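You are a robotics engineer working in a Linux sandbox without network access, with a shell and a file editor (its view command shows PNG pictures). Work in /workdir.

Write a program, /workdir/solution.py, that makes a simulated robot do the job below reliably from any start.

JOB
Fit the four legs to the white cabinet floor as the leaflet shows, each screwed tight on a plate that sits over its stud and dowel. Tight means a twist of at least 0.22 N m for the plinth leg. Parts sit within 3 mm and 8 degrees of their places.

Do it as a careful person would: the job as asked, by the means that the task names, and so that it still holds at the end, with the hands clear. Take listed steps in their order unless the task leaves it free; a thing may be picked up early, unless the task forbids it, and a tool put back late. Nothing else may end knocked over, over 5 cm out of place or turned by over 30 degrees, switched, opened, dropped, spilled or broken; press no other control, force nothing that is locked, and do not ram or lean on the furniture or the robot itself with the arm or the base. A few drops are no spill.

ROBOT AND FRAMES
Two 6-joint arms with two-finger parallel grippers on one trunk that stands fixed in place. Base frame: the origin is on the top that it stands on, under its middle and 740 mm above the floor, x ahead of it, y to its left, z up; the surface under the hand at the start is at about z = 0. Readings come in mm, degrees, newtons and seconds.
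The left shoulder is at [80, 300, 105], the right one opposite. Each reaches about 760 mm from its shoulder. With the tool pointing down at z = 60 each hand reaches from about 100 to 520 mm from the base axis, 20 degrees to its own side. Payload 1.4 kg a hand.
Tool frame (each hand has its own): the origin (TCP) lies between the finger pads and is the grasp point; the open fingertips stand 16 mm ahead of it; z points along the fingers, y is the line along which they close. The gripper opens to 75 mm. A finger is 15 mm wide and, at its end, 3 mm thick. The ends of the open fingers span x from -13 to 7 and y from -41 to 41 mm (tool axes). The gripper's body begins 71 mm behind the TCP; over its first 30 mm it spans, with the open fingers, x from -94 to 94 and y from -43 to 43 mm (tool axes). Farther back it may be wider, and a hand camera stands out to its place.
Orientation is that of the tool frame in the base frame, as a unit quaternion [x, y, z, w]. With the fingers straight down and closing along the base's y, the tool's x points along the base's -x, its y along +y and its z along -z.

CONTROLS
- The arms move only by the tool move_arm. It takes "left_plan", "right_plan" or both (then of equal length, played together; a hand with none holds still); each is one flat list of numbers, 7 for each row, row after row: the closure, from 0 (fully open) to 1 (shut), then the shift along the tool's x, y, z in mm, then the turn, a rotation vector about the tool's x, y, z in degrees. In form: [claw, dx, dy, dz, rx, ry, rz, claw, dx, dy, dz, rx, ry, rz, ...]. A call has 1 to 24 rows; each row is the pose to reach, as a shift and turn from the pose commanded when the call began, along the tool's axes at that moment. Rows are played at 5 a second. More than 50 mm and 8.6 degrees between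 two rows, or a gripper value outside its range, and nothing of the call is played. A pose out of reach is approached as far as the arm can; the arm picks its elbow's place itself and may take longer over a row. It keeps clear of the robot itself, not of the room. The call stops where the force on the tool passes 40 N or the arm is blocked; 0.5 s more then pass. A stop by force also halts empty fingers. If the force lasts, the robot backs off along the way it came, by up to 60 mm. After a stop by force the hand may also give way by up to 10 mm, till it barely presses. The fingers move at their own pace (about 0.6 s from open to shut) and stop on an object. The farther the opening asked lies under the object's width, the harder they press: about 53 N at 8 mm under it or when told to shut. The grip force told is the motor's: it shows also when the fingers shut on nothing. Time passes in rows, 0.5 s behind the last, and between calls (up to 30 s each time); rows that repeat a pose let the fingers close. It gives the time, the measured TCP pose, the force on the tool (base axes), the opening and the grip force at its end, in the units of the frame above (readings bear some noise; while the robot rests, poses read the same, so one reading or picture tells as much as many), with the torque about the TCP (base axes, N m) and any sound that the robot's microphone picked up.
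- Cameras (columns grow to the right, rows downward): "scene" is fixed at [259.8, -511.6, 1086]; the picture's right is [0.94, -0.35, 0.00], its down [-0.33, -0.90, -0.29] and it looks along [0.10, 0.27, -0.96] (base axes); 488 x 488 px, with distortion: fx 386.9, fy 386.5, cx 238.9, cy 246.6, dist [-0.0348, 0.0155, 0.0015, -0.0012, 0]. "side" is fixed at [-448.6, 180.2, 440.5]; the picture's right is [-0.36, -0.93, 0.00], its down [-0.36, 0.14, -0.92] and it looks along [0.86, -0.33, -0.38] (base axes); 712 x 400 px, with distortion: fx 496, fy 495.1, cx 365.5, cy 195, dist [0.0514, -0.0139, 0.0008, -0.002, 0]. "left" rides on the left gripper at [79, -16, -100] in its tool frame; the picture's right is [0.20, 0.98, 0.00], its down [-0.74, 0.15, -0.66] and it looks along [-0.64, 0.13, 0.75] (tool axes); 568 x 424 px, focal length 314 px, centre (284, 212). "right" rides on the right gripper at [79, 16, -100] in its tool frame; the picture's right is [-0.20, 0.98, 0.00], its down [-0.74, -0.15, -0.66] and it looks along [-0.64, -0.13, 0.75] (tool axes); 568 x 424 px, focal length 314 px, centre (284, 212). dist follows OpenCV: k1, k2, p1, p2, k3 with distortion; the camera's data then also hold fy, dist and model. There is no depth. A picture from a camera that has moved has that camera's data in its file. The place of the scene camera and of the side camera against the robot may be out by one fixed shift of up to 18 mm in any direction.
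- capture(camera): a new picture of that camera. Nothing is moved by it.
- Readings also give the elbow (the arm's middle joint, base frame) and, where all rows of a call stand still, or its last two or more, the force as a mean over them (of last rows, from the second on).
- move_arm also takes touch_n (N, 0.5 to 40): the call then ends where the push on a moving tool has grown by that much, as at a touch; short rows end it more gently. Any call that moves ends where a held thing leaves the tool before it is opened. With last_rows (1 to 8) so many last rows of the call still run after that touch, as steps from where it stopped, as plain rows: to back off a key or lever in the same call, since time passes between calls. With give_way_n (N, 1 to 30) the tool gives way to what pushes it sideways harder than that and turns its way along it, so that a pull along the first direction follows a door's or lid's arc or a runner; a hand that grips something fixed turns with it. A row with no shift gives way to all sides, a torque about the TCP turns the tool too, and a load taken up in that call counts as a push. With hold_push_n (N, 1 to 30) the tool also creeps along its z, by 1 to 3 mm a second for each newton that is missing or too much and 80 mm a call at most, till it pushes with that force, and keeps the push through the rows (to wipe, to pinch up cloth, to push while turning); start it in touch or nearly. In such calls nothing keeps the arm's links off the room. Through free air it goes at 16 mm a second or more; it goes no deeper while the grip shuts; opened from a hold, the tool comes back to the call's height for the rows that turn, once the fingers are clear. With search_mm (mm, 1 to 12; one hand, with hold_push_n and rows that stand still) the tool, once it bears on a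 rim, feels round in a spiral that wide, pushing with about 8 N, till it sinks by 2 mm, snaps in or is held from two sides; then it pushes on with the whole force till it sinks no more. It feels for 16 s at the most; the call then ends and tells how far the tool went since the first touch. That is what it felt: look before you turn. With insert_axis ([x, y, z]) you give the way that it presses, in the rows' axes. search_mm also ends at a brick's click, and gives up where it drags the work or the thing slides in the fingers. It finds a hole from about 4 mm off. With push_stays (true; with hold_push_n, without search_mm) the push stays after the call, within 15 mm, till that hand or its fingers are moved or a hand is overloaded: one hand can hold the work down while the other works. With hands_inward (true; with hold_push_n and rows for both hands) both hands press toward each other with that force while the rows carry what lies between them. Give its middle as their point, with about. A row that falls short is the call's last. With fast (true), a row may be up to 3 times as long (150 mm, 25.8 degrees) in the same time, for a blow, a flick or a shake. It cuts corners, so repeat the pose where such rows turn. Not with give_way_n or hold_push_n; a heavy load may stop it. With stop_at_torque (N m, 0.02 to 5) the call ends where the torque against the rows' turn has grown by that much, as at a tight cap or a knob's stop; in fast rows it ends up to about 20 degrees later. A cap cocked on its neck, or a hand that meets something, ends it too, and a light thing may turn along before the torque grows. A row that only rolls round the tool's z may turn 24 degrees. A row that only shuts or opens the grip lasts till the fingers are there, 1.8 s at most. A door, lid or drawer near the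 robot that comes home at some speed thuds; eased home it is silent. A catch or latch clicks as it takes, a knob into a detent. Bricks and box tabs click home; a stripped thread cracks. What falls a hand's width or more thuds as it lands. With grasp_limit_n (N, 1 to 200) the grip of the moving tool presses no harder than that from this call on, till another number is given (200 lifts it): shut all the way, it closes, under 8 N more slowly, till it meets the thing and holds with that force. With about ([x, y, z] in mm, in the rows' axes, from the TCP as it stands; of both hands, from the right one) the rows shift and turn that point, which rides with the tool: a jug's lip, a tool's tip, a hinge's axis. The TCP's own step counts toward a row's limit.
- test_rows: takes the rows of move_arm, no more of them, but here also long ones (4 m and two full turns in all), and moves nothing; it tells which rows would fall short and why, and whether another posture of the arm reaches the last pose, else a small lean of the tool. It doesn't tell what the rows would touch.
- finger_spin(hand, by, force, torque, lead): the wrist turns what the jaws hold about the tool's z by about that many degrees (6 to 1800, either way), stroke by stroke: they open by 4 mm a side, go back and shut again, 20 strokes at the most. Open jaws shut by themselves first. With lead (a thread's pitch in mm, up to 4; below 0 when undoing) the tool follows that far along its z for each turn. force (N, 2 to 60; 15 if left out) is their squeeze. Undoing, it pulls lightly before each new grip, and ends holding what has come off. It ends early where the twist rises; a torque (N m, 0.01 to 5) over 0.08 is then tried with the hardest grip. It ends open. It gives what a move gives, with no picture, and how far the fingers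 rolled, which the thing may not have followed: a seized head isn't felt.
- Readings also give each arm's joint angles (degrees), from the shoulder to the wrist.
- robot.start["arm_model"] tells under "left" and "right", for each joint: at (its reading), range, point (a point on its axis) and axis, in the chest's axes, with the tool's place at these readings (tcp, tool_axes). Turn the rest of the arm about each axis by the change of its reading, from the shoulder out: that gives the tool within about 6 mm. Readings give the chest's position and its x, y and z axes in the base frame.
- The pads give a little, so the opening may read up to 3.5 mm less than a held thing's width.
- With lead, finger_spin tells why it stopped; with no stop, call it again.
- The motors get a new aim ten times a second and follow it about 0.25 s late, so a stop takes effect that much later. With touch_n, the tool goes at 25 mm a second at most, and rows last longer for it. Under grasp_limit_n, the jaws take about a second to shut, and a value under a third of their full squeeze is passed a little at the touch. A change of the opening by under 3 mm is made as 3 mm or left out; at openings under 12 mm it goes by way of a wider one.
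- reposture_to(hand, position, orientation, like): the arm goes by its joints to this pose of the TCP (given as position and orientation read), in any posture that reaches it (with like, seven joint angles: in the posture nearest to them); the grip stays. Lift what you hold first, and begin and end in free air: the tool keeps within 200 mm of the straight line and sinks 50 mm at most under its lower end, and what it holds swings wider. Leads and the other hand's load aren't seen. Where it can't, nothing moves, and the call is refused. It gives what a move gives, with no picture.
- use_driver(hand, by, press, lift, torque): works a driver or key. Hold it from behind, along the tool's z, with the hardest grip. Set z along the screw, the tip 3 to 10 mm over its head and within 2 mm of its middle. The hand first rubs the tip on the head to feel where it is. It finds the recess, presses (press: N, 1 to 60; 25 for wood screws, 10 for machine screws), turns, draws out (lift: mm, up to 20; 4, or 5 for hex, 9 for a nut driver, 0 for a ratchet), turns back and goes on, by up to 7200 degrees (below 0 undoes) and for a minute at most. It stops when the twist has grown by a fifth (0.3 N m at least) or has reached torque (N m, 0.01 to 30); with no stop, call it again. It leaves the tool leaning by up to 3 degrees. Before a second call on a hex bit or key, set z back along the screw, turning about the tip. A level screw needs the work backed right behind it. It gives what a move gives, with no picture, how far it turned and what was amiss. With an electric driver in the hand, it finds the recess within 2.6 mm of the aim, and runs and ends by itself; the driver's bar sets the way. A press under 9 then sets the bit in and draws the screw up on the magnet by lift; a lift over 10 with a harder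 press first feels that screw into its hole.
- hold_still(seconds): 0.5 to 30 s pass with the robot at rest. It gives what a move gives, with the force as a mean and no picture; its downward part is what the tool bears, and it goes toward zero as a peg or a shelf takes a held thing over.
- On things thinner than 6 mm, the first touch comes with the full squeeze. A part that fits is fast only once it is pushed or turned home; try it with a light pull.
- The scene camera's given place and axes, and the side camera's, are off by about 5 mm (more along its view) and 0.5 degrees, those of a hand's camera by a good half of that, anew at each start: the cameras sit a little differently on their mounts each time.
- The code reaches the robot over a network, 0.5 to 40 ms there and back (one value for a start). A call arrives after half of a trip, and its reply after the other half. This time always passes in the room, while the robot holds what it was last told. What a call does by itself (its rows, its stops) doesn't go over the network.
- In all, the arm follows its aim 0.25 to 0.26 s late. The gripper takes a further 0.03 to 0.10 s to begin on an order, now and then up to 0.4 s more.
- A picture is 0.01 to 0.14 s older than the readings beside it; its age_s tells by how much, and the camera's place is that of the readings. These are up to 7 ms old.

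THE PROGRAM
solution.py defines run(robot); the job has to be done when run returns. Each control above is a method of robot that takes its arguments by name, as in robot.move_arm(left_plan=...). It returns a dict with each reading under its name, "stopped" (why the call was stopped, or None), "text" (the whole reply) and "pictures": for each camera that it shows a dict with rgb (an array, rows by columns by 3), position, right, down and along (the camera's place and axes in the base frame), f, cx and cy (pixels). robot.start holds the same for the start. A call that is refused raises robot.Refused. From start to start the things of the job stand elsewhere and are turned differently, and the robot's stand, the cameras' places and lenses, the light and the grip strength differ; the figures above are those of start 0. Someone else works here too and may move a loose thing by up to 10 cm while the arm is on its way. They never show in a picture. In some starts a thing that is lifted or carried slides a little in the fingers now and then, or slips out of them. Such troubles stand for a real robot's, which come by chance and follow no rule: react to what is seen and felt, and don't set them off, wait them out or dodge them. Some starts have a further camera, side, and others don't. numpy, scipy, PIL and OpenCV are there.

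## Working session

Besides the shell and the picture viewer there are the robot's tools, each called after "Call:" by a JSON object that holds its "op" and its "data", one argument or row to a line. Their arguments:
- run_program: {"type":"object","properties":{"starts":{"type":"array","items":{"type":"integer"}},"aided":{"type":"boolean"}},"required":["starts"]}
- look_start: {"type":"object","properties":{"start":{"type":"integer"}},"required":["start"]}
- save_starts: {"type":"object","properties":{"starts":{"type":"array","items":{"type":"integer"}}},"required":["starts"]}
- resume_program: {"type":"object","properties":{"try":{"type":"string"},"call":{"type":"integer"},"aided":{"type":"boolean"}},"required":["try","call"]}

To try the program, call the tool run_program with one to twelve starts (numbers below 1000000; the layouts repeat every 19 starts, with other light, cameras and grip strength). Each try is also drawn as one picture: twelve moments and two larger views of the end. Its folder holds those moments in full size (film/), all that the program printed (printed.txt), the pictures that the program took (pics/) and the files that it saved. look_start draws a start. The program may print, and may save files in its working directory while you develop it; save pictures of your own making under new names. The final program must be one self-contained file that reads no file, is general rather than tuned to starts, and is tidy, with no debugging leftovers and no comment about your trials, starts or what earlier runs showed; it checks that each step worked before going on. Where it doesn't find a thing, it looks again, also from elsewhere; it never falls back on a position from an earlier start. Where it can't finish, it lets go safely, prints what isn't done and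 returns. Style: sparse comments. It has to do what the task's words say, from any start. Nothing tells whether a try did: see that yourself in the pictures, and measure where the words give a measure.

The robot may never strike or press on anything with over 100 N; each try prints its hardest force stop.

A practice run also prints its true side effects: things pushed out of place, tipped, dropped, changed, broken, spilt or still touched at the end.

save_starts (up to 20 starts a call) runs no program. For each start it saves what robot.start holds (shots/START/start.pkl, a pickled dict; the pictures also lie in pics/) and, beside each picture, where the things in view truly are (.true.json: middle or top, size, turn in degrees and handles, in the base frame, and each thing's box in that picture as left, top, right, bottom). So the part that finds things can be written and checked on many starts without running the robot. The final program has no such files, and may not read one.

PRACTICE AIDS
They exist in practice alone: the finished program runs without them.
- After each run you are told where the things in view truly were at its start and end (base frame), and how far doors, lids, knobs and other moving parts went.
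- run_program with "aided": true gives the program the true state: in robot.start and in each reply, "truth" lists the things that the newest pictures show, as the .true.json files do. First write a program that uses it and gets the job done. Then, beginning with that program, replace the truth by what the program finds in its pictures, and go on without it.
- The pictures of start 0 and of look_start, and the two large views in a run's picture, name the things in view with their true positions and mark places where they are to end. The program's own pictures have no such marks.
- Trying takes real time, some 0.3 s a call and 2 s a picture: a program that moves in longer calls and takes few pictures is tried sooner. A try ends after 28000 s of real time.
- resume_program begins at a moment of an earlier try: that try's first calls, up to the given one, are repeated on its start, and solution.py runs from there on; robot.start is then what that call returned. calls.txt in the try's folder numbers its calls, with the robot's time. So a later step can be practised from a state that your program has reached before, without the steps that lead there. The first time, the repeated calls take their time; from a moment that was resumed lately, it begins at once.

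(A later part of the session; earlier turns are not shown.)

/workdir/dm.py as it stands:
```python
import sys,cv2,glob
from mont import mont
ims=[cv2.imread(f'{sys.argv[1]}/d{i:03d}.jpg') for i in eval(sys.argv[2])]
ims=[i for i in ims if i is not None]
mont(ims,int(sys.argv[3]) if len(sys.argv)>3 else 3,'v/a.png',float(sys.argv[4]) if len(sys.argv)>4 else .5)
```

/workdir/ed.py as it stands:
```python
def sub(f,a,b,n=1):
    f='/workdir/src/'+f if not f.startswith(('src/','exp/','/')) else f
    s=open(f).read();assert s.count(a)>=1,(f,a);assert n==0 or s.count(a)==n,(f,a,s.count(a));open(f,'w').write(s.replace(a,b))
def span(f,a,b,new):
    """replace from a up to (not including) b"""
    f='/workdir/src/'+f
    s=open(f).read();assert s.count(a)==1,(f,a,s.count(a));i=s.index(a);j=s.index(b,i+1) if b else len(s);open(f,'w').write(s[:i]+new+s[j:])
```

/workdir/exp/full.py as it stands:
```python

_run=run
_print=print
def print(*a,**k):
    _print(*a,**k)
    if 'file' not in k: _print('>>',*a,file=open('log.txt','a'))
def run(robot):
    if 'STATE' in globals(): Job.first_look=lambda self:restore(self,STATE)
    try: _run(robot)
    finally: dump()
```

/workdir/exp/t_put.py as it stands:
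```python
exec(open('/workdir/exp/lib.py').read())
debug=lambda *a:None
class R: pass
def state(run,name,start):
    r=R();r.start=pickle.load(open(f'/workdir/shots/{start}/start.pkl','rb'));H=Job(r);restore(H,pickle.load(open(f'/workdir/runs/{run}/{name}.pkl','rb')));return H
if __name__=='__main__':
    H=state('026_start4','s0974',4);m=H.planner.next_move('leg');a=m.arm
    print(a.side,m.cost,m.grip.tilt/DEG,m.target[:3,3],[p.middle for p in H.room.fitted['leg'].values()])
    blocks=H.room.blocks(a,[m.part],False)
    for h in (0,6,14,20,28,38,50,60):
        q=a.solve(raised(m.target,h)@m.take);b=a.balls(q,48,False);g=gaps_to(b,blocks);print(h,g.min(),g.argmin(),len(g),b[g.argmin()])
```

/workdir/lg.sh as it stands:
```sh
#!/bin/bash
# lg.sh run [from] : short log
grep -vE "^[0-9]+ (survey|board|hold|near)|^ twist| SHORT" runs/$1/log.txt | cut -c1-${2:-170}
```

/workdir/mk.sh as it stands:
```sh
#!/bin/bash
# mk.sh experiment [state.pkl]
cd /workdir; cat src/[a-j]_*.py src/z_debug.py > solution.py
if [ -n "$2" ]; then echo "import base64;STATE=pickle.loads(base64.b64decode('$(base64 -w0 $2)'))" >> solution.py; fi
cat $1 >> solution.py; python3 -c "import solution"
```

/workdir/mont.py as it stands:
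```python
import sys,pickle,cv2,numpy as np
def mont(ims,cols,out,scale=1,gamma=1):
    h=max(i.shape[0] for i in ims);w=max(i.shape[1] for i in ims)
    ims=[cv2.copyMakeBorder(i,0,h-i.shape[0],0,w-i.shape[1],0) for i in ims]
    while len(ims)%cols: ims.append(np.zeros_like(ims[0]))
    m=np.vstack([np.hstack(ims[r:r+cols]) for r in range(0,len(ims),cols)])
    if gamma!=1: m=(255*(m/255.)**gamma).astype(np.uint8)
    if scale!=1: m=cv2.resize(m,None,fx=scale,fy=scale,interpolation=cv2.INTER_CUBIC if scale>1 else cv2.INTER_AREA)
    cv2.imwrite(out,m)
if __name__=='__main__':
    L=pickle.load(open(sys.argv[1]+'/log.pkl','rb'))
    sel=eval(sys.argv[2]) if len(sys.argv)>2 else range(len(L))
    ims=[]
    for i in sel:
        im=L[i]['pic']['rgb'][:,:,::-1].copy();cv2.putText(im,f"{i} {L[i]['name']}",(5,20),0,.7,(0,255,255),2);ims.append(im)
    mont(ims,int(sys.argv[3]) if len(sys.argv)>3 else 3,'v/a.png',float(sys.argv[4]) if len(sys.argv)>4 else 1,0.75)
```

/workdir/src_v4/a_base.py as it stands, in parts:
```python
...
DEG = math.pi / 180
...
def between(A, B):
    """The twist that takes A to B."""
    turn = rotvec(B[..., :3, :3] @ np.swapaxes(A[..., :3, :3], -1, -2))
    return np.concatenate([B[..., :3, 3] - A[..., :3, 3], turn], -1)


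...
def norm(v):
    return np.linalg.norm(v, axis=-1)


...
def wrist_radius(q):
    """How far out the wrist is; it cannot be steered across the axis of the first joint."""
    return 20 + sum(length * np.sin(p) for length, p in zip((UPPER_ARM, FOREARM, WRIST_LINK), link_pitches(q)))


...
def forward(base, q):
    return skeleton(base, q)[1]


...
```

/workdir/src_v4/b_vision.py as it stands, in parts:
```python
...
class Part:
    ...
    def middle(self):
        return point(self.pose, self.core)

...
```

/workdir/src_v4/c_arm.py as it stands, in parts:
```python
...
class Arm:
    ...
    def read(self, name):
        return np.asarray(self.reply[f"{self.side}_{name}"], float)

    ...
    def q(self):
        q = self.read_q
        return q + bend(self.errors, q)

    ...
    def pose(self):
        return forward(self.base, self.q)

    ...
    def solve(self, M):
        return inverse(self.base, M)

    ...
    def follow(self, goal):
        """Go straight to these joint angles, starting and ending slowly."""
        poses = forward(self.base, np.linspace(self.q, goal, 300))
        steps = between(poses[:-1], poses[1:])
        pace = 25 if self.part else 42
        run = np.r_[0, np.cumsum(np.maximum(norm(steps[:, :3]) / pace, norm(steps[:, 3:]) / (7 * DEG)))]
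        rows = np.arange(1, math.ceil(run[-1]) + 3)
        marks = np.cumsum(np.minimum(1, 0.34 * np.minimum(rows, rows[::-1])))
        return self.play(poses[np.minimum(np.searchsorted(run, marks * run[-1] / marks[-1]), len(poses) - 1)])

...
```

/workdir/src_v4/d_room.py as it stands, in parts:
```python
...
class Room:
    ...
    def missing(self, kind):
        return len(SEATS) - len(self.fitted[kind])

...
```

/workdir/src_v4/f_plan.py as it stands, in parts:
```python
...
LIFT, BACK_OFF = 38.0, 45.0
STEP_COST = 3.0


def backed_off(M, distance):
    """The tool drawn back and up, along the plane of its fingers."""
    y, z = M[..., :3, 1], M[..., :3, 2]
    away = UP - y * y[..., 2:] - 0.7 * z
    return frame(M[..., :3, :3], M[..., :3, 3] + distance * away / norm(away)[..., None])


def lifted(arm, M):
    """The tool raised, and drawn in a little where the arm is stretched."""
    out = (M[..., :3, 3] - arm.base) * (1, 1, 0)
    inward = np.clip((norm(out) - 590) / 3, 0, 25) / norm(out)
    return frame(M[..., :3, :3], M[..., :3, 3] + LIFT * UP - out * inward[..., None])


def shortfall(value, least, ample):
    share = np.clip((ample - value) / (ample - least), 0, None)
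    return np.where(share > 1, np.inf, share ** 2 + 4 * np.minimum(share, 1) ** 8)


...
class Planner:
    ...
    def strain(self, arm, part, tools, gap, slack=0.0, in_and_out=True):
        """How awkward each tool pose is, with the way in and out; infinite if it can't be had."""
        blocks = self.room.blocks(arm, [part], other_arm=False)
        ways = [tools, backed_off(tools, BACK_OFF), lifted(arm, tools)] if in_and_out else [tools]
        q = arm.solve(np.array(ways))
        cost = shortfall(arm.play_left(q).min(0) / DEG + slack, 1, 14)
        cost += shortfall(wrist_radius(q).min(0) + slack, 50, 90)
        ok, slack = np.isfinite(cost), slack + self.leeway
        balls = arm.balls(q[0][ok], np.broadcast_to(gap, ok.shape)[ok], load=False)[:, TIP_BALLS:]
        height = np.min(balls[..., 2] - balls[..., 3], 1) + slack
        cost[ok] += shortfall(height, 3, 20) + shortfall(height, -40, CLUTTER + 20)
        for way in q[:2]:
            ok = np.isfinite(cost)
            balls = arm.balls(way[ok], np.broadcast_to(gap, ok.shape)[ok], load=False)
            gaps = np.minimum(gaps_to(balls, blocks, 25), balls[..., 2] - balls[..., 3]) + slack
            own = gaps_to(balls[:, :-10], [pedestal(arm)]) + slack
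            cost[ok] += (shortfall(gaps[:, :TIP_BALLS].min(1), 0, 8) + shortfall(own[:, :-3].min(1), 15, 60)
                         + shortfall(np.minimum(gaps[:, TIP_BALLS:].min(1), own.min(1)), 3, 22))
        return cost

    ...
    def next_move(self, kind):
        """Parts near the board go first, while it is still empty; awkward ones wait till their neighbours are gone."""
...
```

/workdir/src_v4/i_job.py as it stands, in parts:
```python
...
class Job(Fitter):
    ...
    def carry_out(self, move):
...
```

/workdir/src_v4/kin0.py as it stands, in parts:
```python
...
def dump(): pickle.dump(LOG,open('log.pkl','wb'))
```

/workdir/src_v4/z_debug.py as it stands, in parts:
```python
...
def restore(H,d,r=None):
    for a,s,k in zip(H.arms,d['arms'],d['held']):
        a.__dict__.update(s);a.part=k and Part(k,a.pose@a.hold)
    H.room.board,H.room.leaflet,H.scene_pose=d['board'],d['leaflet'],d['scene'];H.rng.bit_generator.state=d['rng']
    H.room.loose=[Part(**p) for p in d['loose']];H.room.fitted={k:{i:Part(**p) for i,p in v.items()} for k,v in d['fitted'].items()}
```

```bash
cd /workdir && python3 - <<'E'
from ed import *
span('c_arm.py','''        poses = forward(self.base, np.linspace(self.q, goal, 300))''','''        rows = np.arange(1, math.ceil(run[-1]) + 3)''','''        q = np.linspace(self.q, goal, 300)
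        poses = forward(self.base, q)
        steps = between(poses[:-1], poses[1:])
        shares = [norm(steps[:, :3]) / (25 if self.part else 42), norm(steps[:, 3:]) / (7 * DEG),
                  np.abs(np.diff(q[:, 1:3], axis=0)).max(1) / (4 * DEG)]
        run = np.r_[0, np.cumsum(np.max(shares, 0))]
''')
E
cat > exp/onemove.py <<'E'

_print=print
def print(*a,**k):
    _print(*a,**k)
    if 'file' not in k: _print('>>',*a,file=open('log.txt','a'))
def run(robot):
    H=Job(robot);restore(H,STATE)
    try:
        for _ in range(4):
            if not H.room.missing('plate'): break
            H.carry_out(H.next_move('plate'))
    finally: dump()
E
./mk.sh exp/onemove.py runs/032_start204/s0224.pkl
```

```text
(no output)
```

Call:
{"op": "resume_program", "data": {
  "try": "032_start204",
  "call": 216
}}

```text
start 204: the program ran to its end; ended at 345 s after 118 calls; force stops 3, the hardest at 40 N; side effects: none; picture: runs/033_start204/film.png
truly, at the start (base frame, mm): leg plate middle [185.0, -97.0, 9.0], turned 19.0 degrees; leg plate middle [456.0, 50.0, 9.0], turned -8.0 degrees; leg plate middle [432.0, -729.0, 9.0], turned -2.0 degrees; leg plate middle [446.0, -541.0, 9.0], turned 7.0 degrees; plinth leg middle [88.0, 39.0, 20.0], turned 113.0 degrees; plinth leg middle [402.0, -102.0, 20.0], turned 22.0 degrees; plinth leg middle [116.0, -773.0, 20.0], turned -112.0 degrees; plinth leg middle [221.0, -552.0, 20.0], turned -91.0 degrees; leaflet middle [575.0, -247.0, 133.0], turned -88.0 degrees; pine offcut middle [620.0, 260.0, 10.0], turned -121.0 degrees; leg stand middle [321.0, -21.0, 13.0], turned -114.0 degrees; leg stand middle [250.0, -685.0, 13.0], turned -90.0 degrees; sanding block middle [620.0,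 670.0, 14.0], turned -73.0 degrees
truly, at the end (base frame, mm): leg plate middle [327.0, -442.0, 27.0], turned -91.0 degrees; leg plate middle [183.0, -442.0, 27.0], turned -90.0 degrees; leg plate middle [183.0, -199.0, 27.0], turned 89.0 degrees; leg plate middle [327.0, -198.0, 27.0], turned 91.0 degrees; plinth leg middle [88.0, 39.0, 20.0], turned 113.0 degrees; plinth leg middle [402.0, -102.0, 20.0], turned 22.0 degrees; plinth leg middle [116.0, -773.0, 20.0], turned -112.0 degrees; plinth leg middle [221.0, -552.0, 20.0], turned -91.0 degrees; leg stand middle [321.0, -21.0, 13.0], turned -114.0 degrees; leaflet middle [575.0, -247.0, 133.0], turned -88.0 degrees; top slat middle [260.0, 870.0, 8.0], turned 0.0 degrees
```

```bash
cd /workdir && ./lg.sh 033_start204 240; cat runs/033_start204/printed.txt | head; ls runs/033_start204/film
```

```text
 MOVE right plate [ 432. -709.    9.] cost 6.9 tilt -30 h 15 seat 2 [ 189. -192.   18.] t 224.70
 STOP right stopped in row 6 (right hand): the arm was blocked;  232.60 [-6.4  5.2 -3.3] [ 0.01 -0.13  0.  ] q [-36.6  58.7  31.2  71.9  29.5 -96.5] [ 470. -717.  116.]
 STOP right stopped in row 4 (right hand): the force on the tool passed its limit at 40 N ;  233.80 [10.2 -6.2  0.5] [-0.04 -0.03  0.06] q [-36.7  60.7  32.6  70.5  29.5 -96.4] [ 470. -719.   90.]
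 arrive right [-8.44  3.12 -2.14  0.1   0.61 -0.31]
0 locate right plate 0.95 0.77 [ 7.1  -9.66  9.87] [1.   9.86]
 MOVE right plate [ 439. -718.   19.] cost 7.7 tilt -30 h 15 seat None [ 262. -335.   18.] t 237.50
 STOP right stopped in row 4 (right hand): the force on the tool passed its limit at 40 N ;  240.50 [-10.9   7.8  -6.3] [ 0.   -0.06  0.06] q [-38.9  59.3  31.8  70.7  26.7 -97.4] [ 460. -730.  102.]
 STOP right stopped in row 2 (right hand): the force on the tool passed its limit at 40 N ;  241.30 [ 8.5 -5.9  2.5] [0.09 0.07 0.01] q [-39.   60.2  33.2  72.8  26.5 -97.7] [ 452. -724.   83.]
 arrive right [-0.37 -1.48  4.1  -0.33 -0.45 -0.26]
1 locate right plate 0.84 1.00 [-3.88  0.65  0.64] [ 1.  10.5]
 grip right 48.80 [-0.12  0.17 -1.9   0.21  0.03 -0.03] [ 0.26  0.47 -2.12  0.21  0.   -0.02] [-0.6  1.7 -0.4]
 grip right 37.20 [-1.06 -0.16  2.67  0.09  0.12 -0.05] [-0.9   0.09  1.63 -0.07  0.21  0.04] [0.3 0.4 1.3]
 put right [ 0.6  -1.04  0.17 -0.58 -0.22  0.08] [-0.5  0.7  5.5]
 MOVE right plate [ 262. -336.   27.] cost 3.8 tilt 0 h 13 seat 2 [ 189. -192.   18.] t 290.90
 arrive right [ 0.05 -0.15  0.74 -0.1  -0.85 -0.34]
5 locate right plate 1.00 1.00 [ 0.78  1.61 -0.89] [ 1.   17.11]
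 grip right 36.80 [-0.08 -0.04  0.86 -0.08 -0.14 -0.01] [-0.9   0.04  0.07 -0.09  0.18 -0.09] [-0.2  0.  -0.1]
 felt right -3.97 [ 0.  -0.8 13.1]
 stud right 1 [0. 0.] [ 0.06 -0.24] -6.39 [-0.3  0.7  0.1]
 dowel right 0.00 [-1.66 -0.26 -0.14 -0.37 -0.45  0.81] [-1.2 -2.7 18.7] [-0.57  1.58 -0.16]
15 check right 0.91 1.00 [-0.77 -1.52  0.23 -0.42 -0.1  -1.19]
00_0s.png
01_23s.png
02_42s.png
03_62s.png
04_84s.png
05_102s.png
06_133s.png
07_157s.png
08_196s.png
09_243s.png
10_286s.png
11_345s.png
```

```bash
cd /workdir && python3 - <<'E'
from ed import *
sub('f_plan.py','''        cost += shortfall(wrist_radius(q).min(0) + slack, 50, 90)
''','''        cost += shortfall(wrist_radius(q).min(0) + slack, 50, 90)
        cost += np.clip((BENT_ELBOW - q[..., 2].min(0)) / (10 * DEG), 0, 2.5) ** 2
''')
sub('f_plan.py','''STEP_COST = 3.0
''','''STEP_COST = 3.0
BENT_ELBOW = 52 * DEG     # with a straighter elbow the joints' friction reads as a large force
''')
E
cat exp/lib.py | head -20; cat > exp/t_elbow.py <<'E'
exec(open('/workdir/exp/t_put.py').read().split("if __name__")[0])
import glob,sys
for run in sorted(glob.glob('/workdir/runs/032_start*')):
    s=int(run.split('start')[1])
    for f in sorted(glob.glob(run+'/s*.pkl'))[1:]:
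        out=[]
        for be in (0,52):
            BENT_ELBOW=be*DEG
            H=state(run.split('/')[-1],f.split('/')[-1][:-4],s%19)
            m=H.planner.next_move('plate' if H.room.missing('plate') else 'leg')
            if m is None: out.append('none');break
            t=m.part.pose@m.take;q=m.arm.solve(np.array([t,backed_off(t,45),lifted(m.arm,t),m.target@m.take]))
            out.append(f"{m.arm.side} {m.part.kind} {m.part.middle[:2].round()} cost {m.cost:.1f} tilt {m.grip.tilt/DEG:.0f} h {m.grip.height:.0f} seat {m.seat} elbow {(q[:,2]/DEG).round()}")
            if q[:,2].min()>52*DEG: break
        if len(out)>1: print(s,f[-9:],*out,sep='\n   ',flush=True)
E
./mk.sh exp/onemove.py runs/032_start204/s0224.pkl; timeout 550 python3 exp/t_elbow.py
```

```text
import sys,pickle,json,time,os,glob;sys.path.insert(0,'/workdir')
exec(''.join(open(f).read() for f in sorted(glob.glob('/workdir/src/[a-j]_*.py')))+open('/workdir/src/z_debug.py').read())
from mont import mont
def load(run):
    L=pickle.load(open(f'/workdir/runs/{run}/log.pkl','rb'))
    return L
def view_at(e):
    p=dict(e['pic']);p['rgb']=cv2.imdecode(p['rgb'],1);v=View(p,e['pose'].copy());v.covered=cv2.imdecode(e['covered'],0);return v
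def draw(view,drawn,text=''):
    im = view.picture["rgb"][:, :, ::-1].copy()
    im = cv2.resize((255 * (im / 255.0) ** 0.75).astype(np.uint8), None, fx=2, fy=2, interpolation=cv2.INTER_CUBIC)
    for shape, M in drawn:
        P = view.outline(shape, M)[0]
        if len(P):
            for u, s in zip(view.project(P), view.visible(P)):
                if np.abs(u).max() < 5000: cv2.circle(im, tuple(((u * 2 + 0.5) * 16).astype(int)), 20, (0, 0, 255) if s else (255, 160, 0), -1, cv2.LINE_AA, 4)
    cv2.putText(im, text, (8, 34), 0, 1.2, (0, 255, 255), 3);return im
200
   s0234.pkl
   left plate [431. 673.] cost 3.9 tilt 30 h 15 seat 3 elbow [ 51.  40.  40. 137.]
   left plate [431. 673.] cost 4.5 tilt -20 h 15 seat 3 elbow [ 59.  51.  52. 137.]
200
   s0766.pkl
   left leg [343. 768.] cost 7.6 tilt 61 h 77 seat None elbow [ 50.  42.  40. 153.]
   right leg [ 287. -129.] cost 9.1 tilt 68 h 77 seat None elbow [95. 87. 89. 95.]
201
   s0162.pkl
   left plate [251. 786.] cost 3.8 tilt -30 h 15 seat 0 elbow [ 49.  38.  40. 118.]
   left plate [251. 786.] cost 4.5 tilt -30 h 15 seat 0 elbow [ 72.  67.  67. 106.]
201
   s0222.pkl
   left plate [ 392. -179.] cost 4.6 tilt 30 h 15 seat 2 elbow [ 48.  43.  37. 147.]
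   left plate [ 392. -179.] cost 4.8 tilt 38 h 15 seat 2 elbow [ 68.  65.  61. 153.]
201
   s0905.pkl
   left leg [456.   5.] cost 10.7 tilt 110 h 77 seat None elbow [ 61.  52.  52. 141.]
   left leg [456.   5.] cost 10.7 tilt 110 h 77 seat None elbow [ 61.  52.  52. 141.]
202
   s0164.pkl
   left plate [235. 743.] cost 3.3 tilt 10 h 14 seat 0 elbow [57. 47. 47. 98.]
   left plate [235. 743.] cost 3.5 tilt 20 h 15 seat 0 elbow [77. 71. 70. 99.]
202
   s0218.pkl
   left plate [ 237. -134.] cost 3.6 tilt 10 h 14 seat 2 elbow [ 53.  43.  43. 128.]
   left plate [ 237. -134.] cost 3.7 tilt 20 h 15 seat 2 elbow [ 71.  65.  64. 126.]
203
   s0938.pkl
   right leg [ 704. -384.] cost 16.4 tilt 120 h 14 seat None elbow [ 35.  33.  33. 116.]
   right leg [ 704. -384.] cost 18.7 tilt 122 h 14 seat None elbow [ 43.  43.  42. 116.]
204
   s0161.pkl
   right plate [451.  69.] cost 4.0 tilt -10 h 14 seat 3 elbow [ 55.  45.  46. 149.]
   right plate [451.  69.] cost 4.1 tilt -20 h 15 seat 3 elbow [ 63.  55.  56. 152.]
204
   s0224.pkl
   right plate [ 432. -709.] cost 6.9 tilt -30 h 15 seat 2 elbow [ 44.  32.  34. 146.]
   right plate [ 432. -709.] cost 7.9 tilt -30 h 15 seat None elbow [ 54.  46.  47. 135.]
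204
   s0232.pkl
   right plate [ 441. -721.] cost 8.1 tilt 30 h 15 seat None elbow [ 55.  49.  45. 127.]
   right plate [ 441. -721.] cost 8.1 tilt 38 h 15 seat None elbow [ 63.  58.  55. 133.]
204
   s0907.pkl
   right leg [ 127. -754.] cost 7.8 tilt 68 h 77 seat None elbow [ 60.  53.  52. 145.]
   right leg [ 127. -754.] cost 7.8 tilt 68 h 77 seat None elbow [ 60.  53.  52. 145.]
205
   s0315.pkl
   right plate [ 748. -289.] cost 5.3 tilt 46 h 15 seat 1 elbow [29. 31. 40. 70.]
   right plate [ 748. -289.] cost 8.7 tilt 49 h 15 seat 1 elbow [43. 44. 50. 71.]
205
   s0665.pkl
   left leg [149.  76.] cost 7.9 tilt 54 h 77 seat None elbow [154. 146. 147.  45.]
   left leg [149.  76.] cost 7.9 tilt 54 h 77 seat None elbow [154. 146. 147.  53.]
205
   s0719.pkl
   right leg [ 652. -633.] cost 8.5 tilt -45 h 77 seat None elbow [ 38.  36.  35. 117.]
   right leg [ 652. -633.] cost 9.9 tilt -40 h 77 seat None elbow [ 55.  55.  52. 115.]
205
   s1213.pkl
   right leg [ 790. -487.] cost 17.9 tilt 134 h 50 seat None elbow [ 34.  53.  50. 138.]
   right leg [ 790. -487.] cost 20.8 tilt 136 h 50 seat None elbow [ 38.  56.  53. 138.]
206
   s0928.pkl
   left leg [372. 817.] cost 8.2 tilt 47 h 77 seat None elbow [ 54.  51.  48. 137.]
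   left leg [372. 817.] cost 8.2 tilt 47 h 77 seat None elbow [ 59.  58.  53. 137.]
208
   s0171.pkl
   right plate [ 692. -307.] cost 7.2 tilt 38 h 15 seat None elbow [ 39.  37.  36. 135.]
   right plate [280. 143.] cost 3.5 tilt -20 h 15 seat 3 elbow [ 66.  58.  59. 102.]
208
   s0560.pkl
   right leg [ 492. -553.] cost 10.9 tilt 97 h 77 seat None elbow [ 58.  51.  49. 114.]
   right leg [ 492. -553.] cost 11.0 tilt 120 h 77 seat None elbow [ 70.  63.  62. 108.]
208
   s0796.pkl
   left leg [257. -17.] cost 11.6 tilt 54 h 77 seat None elbow [78. 73. 73. 40.]
   left leg [257. -17.] cost 11.6 tilt 54 h 77 seat None elbow [78. 73. 73. 65.]
208
   s0843.pkl
   left leg [257. -17.] cost 10.1 tilt 54 h 77 seat None elbow [82. 77. 77. 51.]
   left leg [257. -17.] cost 10.1 tilt 54 h 77 seat None elbow [82. 77. 77. 58.]
208
   s1051.pkl
   right leg [ 752. -558.] cost 12.0 tilt -34 h 77 seat None elbow [ 35.  46.  48. 120.]
   right leg [ 752. -558.] cost 14.5 tilt -34 h 77 seat None elbow [ 40.  51.  52. 120.]
209
   s0207.pkl
   right plate [ 659. -505.] cost 5.0 tilt 43 h 15 seat 3 elbow [ 36.  37.  42. 142.]
   right plate [ 659. -505.] cost 5.7 tilt 46 h 15 seat 3 elbow [ 47.  49.  52. 145.]
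209
   s0681.pkl
   right leg [327. 136.] cost 10.9 tilt 110 h 77 seat None elbow [ 56.  48.  46. 122.]
   right leg [327. 136.] cost 10.9 tilt 110 h 77 seat None elbow [ 62.  57.  54. 122.]
```

Call:
{"op": "resume_program", "data": {
  "try": "032_start204",
  "call": 216
}}

```text
start 204: the program ran to its end; ended at 326 s after 99 calls; force stops 0; side effects: none; picture: runs/034_start204/film.png
truly, at the start (base frame, mm): leg plate middle [185.0, -97.0, 9.0], turned 19.0 degrees; leg plate middle [456.0, 50.0, 9.0], turned -8.0 degrees; leg plate middle [432.0, -729.0, 9.0], turned -2.0 degrees; leg plate middle [446.0, -541.0, 9.0], turned 7.0 degrees; plinth leg middle [88.0, 39.0, 20.0], turned 113.0 degrees; plinth leg middle [402.0, -102.0, 20.0], turned 22.0 degrees; plinth leg middle [116.0, -773.0, 20.0], turned -112.0 degrees; plinth leg middle [221.0, -552.0, 20.0], turned -91.0 degrees; leaflet middle [575.0, -247.0, 133.0], turned -88.0 degrees; pine offcut middle [620.0, 260.0, 10.0], turned -121.0 degrees; leg stand middle [321.0, -21.0, 13.0], turned -114.0 degrees; leg stand middle [250.0, -685.0, 13.0], turned -90.0 degrees; sanding block middle [620.0, 670.0, 14.0], turned -73.0 degrees
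truly, at the end (base frame, mm): leg plate middle [327.0, -442.0, 27.0], turned -91.0 degrees; leg plate middle [183.0, -442.0, 27.0], turned -90.0 degrees; leg plate middle [183.0, -198.0, 27.0], turned 90.0 degrees; leg plate middle [327.0, -198.0, 27.0], turned 91.0 degrees; plinth leg middle [88.0, 39.0, 20.0], turned 113.0 degrees; plinth leg middle [402.0, -102.0, 20.0], turned 22.0 degrees; plinth leg middle [116.0, -773.0, 20.0], turned -112.0 degrees; plinth leg middle [221.0, -552.0, 20.0], turned -91.0 degrees; leg stand middle [321.0, -21.0, 13.0], turned -114.0 degrees; leaflet middle [575.0, -247.0, 133.0], turned -88.0 degrees; top slat middle [260.0, 870.0, 8.0], turned 0.0 degrees
```

```bash
cd /workdir && grep -B8 -A8 "did not close" runs/032_start206/log.txt | cut -c1-200; echo ------; grep -B10 -A6 "does not reach\|no free way" runs/032_start205/log.txt | grep -v "^ twist" | cut -c1-200
```

```text
7 board left 0.92 0.51 [-0.87  1.    0.47 -0.07  0.45 -0.23]
8 board left 0.96 0.52 [-0.13  1.04 -0.51  0.06 -0.01  0.1 ]
 calibrated left [-12.05  13.16  -0.21  -0.28  -0.53  -0.91  -1.04  -0.2   -1.18   0.03   0.21   0.21   0.46   1.16  -0.16  -0.25  -0.15  -0.07] 0.88
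 MOVE left plate [438. 129.   9.] cost 3.2 tilt 0 h 13 seat 0 [370. 454.  18.] t 54.10
 arrive left [ 0.86 -0.87  0.02 -0.31 -0.08 -0.19]
9 locate left plate 0.97 1.00 [-0.83 -0.57  0.01] [1. 0.]
10 near left 0.97 1.00 [-0.19 -0.81  0.11]
 grip left 0.00 [-0.69 -0.33 -0.71  0.07  0.21 -0.13] [-0.19  0.57 -1.    0.16 -0.    0.02] [-4.1  2.9 -1. ]
>> Trying again: the fingers did not close on the part.
11 survey  [('plate', 110.0, 100.0, 0.9), ('leg', 140.0, -124.0, 0.87), ('plate', 139.0, 535.0, 0.85), ('plate', 356.0, 605.0, 0.79), ('leg', 258.0, -56.0, 0.75), ('leg', 162.0, 709.0, 0.69), ('leg', 
 MOVE left plate [139. 535.   9.] cost 3.3 tilt 0 h 13 seat 0 [370. 454.  18.] t 79.70
 arrive left [-0.04 -0.62  0.54  0.14 -0.13 -0.14]
12 locate left plate 1.00 1.00 [-0.23  1.25  1.7 ] [1.  1.7]
13 near left 1.00 1.00 [-0.62  0.36  0.14]
 grip left 37.00 [-0.26  0.6  -0.19  0.07 -0.14  0.07] [ 0.13  1.6  -0.07  0.14 -0.28 -0.29] [-1.1 -0.2  0.1]
14 hold left 1.00 0.82 [ 0.06  0.21 -0.18] [-0.99  0.19  0.85] 37.00
15 hold left 1.00 0.82 [-0.1   0.02  0.19] [-0.18 -0.08  0.04] 36.90
------
49 hold right 0.96 0.81 [ 0.03  0.02 -0.02] [ 0.12 -0.06 -0.04] 36.80
50 hold right 0.89 0.81 [ 0.14 -0.04 -0.08] [-0.24  0.11 -0.55] 36.80
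 dowel right 0.00 [ 0.53 -0.6   0.07 -0.14 -0.68  0.23] [2.4 0.  6.5] [-0.43  0.68  0.07]
51 check right 0.84 1.00 [-0.12  0.55  0.97  0.2  -0.15  0.76]
 MOVE right plate [ 748. -289.    9.] cost 5.3 tilt 46 h 15 seat 1 [ 561. -281.   18.] t 315.50
 arrive right [ 0.64 -0.17  3.51 -0.08 -0.14 -0.34]
52 locate right plate 0.98 1.00 [ 1.77 -0.12 -0.57] [ 1.   -0.58]
53 near right 0.96 1.00 [-0.28 -2.4   0.11]
 grip right 37.40 [ 0.05  0.72 -0.31  0.11  0.31 -0.05] [ 2.43 -0.55  3.8  -0.03 -0.75  0.09] [4.7 0.4 1.1]
54 hold right 0.89 0.86 [-4.36 -0.    4.48] [17.05 -0.51 16.3 ] 37.40
>> Trying again: the right arm does not reach.
55 hold right 0.83 0.87 [ 0.36 -0.07 -0.14] [0.54 0.78 0.91] 37.40
56 hold right 0.81 0.87 [-0.02  0.05 -0.04] [-0.13  0.03 -0.17] 37.40
 put right [ 3.04  0.02  0.01  0.21 -0.97 -0.27] [0.2 0.2 1.8]
57 survey  [('leg', 790.0, -487.0, 0.81), ('leg', 149.0, 76.0, 0.79), ('leg', 652.0, -633.0, 0.68), ('plate', 415.0, -318.0, 1.0)]
58 survey  [('leg', 790.0, -487.0, 0.81), ('leg', 149.0, 76.0, 0.79), ('leg', 652.0, -633.0, 0.68), ('plate', 415.0, -318.0, 1.0)]
59 survey  [('leg', 790.0, -487.0, 0.81), ('leg', 149.0, 76.0, 0.79), ('leg', 652.0, -633.0, 0.68), ('plate', 415.0, -318.0, 1.0)]
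--
 tight right 1092.47 48.47 [0.48 1.2  0.75] 652.70
 tight right 1097.47 5.00 [-0.4   1.14  0.71] 661.90
83 check right 0.93 1.00 [ 0.21 -1.07  0.23  0.34  0.2   0.  ]
 MOVE left leg [149.  76.  20.] cost 7.9 tilt 54 h 77 seat None [ 431. -253.   18.] t 665.80
 arrive left [-0.3   1.41  0.16  0.31 -0.04 -0.09]
84 locate left leg 0.80 1.00 [-6.08 -4.65 -0.93] [ 0.06 16.88]
 MEET left  14, 15, 16, 17, 18, 19, 20, 21, 22, 23, 24 (row 7: the arm would meet the robot's body; short by 5.0 mm and 1.0 degrees; no clear posture reaches the last pose from here [-114.  -26.  146.
 MOVE left leg [143.  72.  20.] cost 8.9 tilt -45 h 77 seat None [ 346. -169.   18.] t 688.50
>> Trying again: no free way for the left arm.
85 survey  [('leg', 790.0, -487.0, 0.81), ('leg', 143.0, 72.0, 1.0), ('leg', 652.0, -633.0, 0.68)]
 MOVE right leg [ 652. -633.   20.] cost 8.5 tilt -45 h 77 seat None [ 410. -331.   18.] t 719.80
 arrive right [ 0.61  0.72  4.73 -0.29 -0.2  -0.14]
86 locate right leg 0.88 1.00 [ 3.54 -1.9  -1.09] [ 0.13 13.6 ]
87 near right 0.73 1.00 [  5.87 -10.95  -2.54]
 grip right 46.50 [-0.27  0.44 -1.05  0.09  0.3   0.31] [-2.12  0.26 -2.02  0.25  0.49  0.1 ] [-0.6 -0.7  0.1]
```

```bash
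cd /workdir && grep -E "^(0|1|11) survey|MOVE left plate|MOVE right plate" runs/032_start206/log.txt | cut -c1-420; python3 dm.py runs/032_start206 "[9,10,1,11]" 2 .6
```

```text
0 survey  [('plate', 438.0, 129.0, 0.92), ('plate', 110.0, 100.0, 0.9), ('leg', 140.0, -124.0, 0.86), ('plate', 139.0, 535.0, 0.85), ('plate', 356.0, 605.0, 0.79), ('leg', 258.0, -56.0, 0.69), ('leg', 162.0, 709.0, 0.68), ('leg', 372.0, 817.0, 0.6), ('plate', 658.0, -174.0, 0.39)]
1 survey  [('plate', 438.0, 129.0, 0.92), ('plate', 110.0, 100.0, 0.9), ('leg', 140.0, -124.0, 0.87), ('plate', 139.0, 535.0, 0.85), ('plate', 356.0, 605.0, 0.79), ('leg', 258.0, -56.0, 0.75), ('leg', 162.0, 709.0, 0.68), ('leg', 372.0, 817.0, 0.6), ('plate', 658.0, -174.0, 0.39)]
 MOVE left plate [438. 129.   9.] cost 6.2 tilt 0 h 13 seat 0 [370. 454.  18.] t 16.00
 MOVE left plate [438. 129.   9.] cost 3.2 tilt 0 h 13 seat 0 [370. 454.  18.] t 54.10
11 survey  [('plate', 110.0, 100.0, 0.9), ('leg', 140.0, -124.0, 0.87), ('plate', 139.0, 535.0, 0.85), ('plate', 356.0, 605.0, 0.79), ('leg', 258.0, -56.0, 0.75), ('leg', 162.0, 709.0, 0.69), ('leg', 372.0, 817.0, 0.6), ('plate', 658.0, -174.0, 0.4), ('plate', 486.0, 205.0, 0.65)]
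 MOVE left plate [139. 535.   9.] cost 3.3 tilt 0 h 13 seat 0 [370. 454.  18.] t 79.70
 MOVE left plate [356. 605.   9.] cost 3.1 tilt 0 h 13 seat 2 [226. 454.  18.] t 132.00
 MOVE left plate [486. 205.   9.] cost 4.1 tilt 43 h 15 seat 1 [370. 230.  18.] t 187.50
 MOVE left plate [110. 100.   9.] cost 3.2 tilt -10 h 14 seat 3 [226. 230.  18.] t 241.70
```

View /workdir/v/a.png

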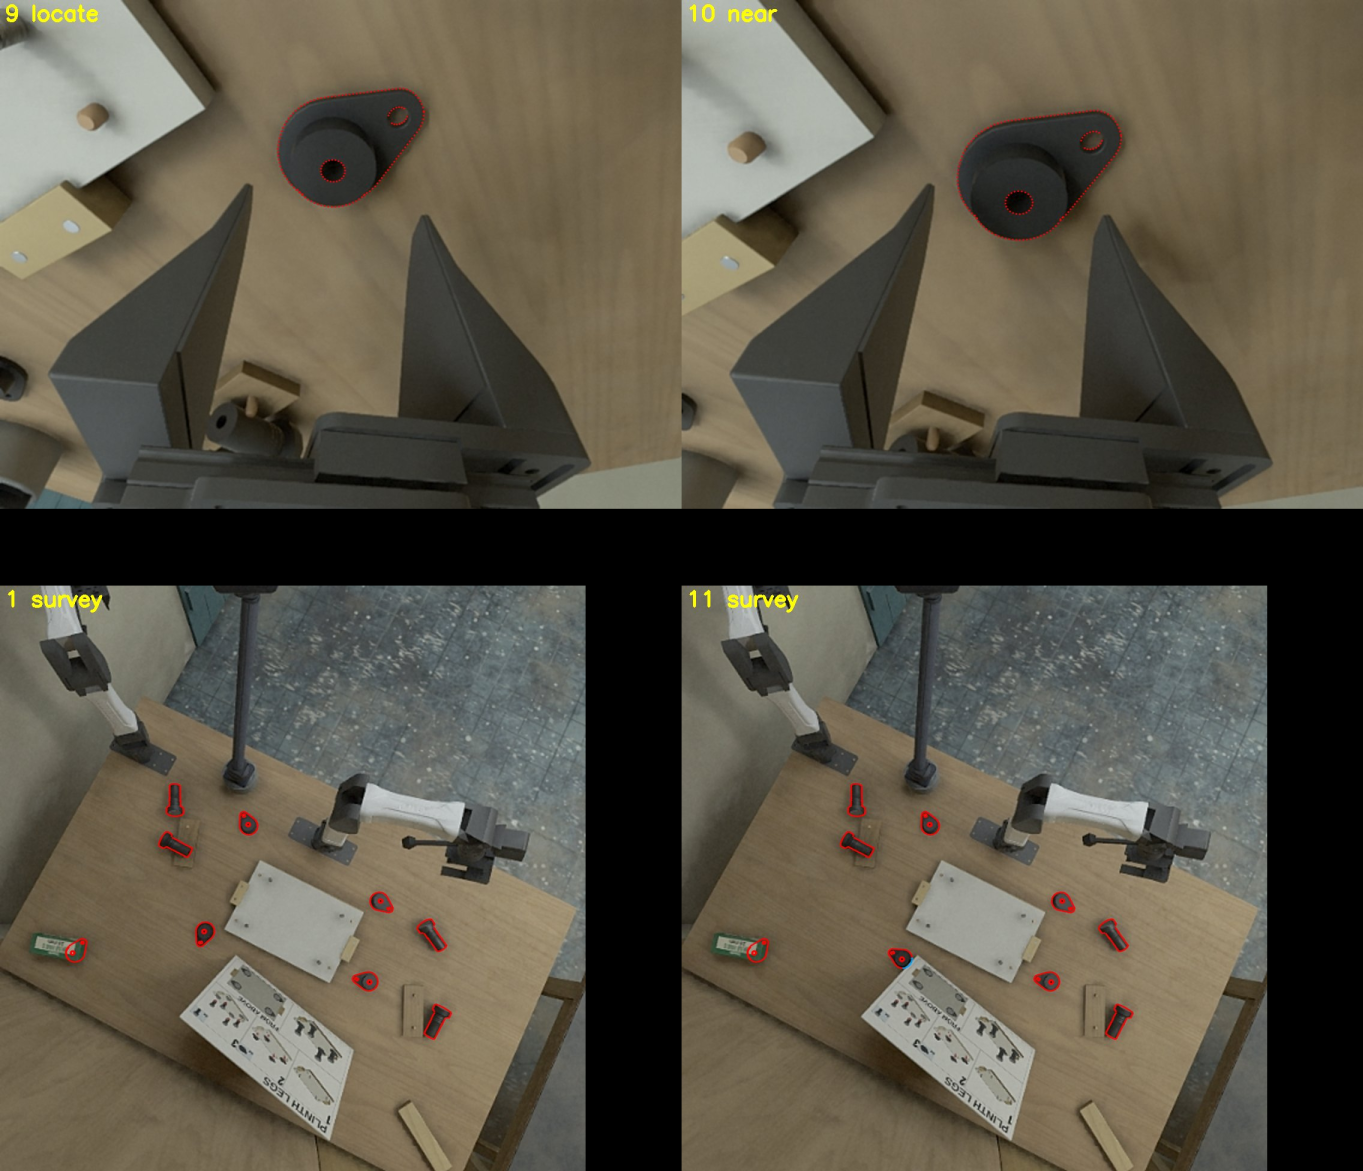

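```bash
cd /workdir && ./mk.sh exp/full.py
```

```text
(no output)
```

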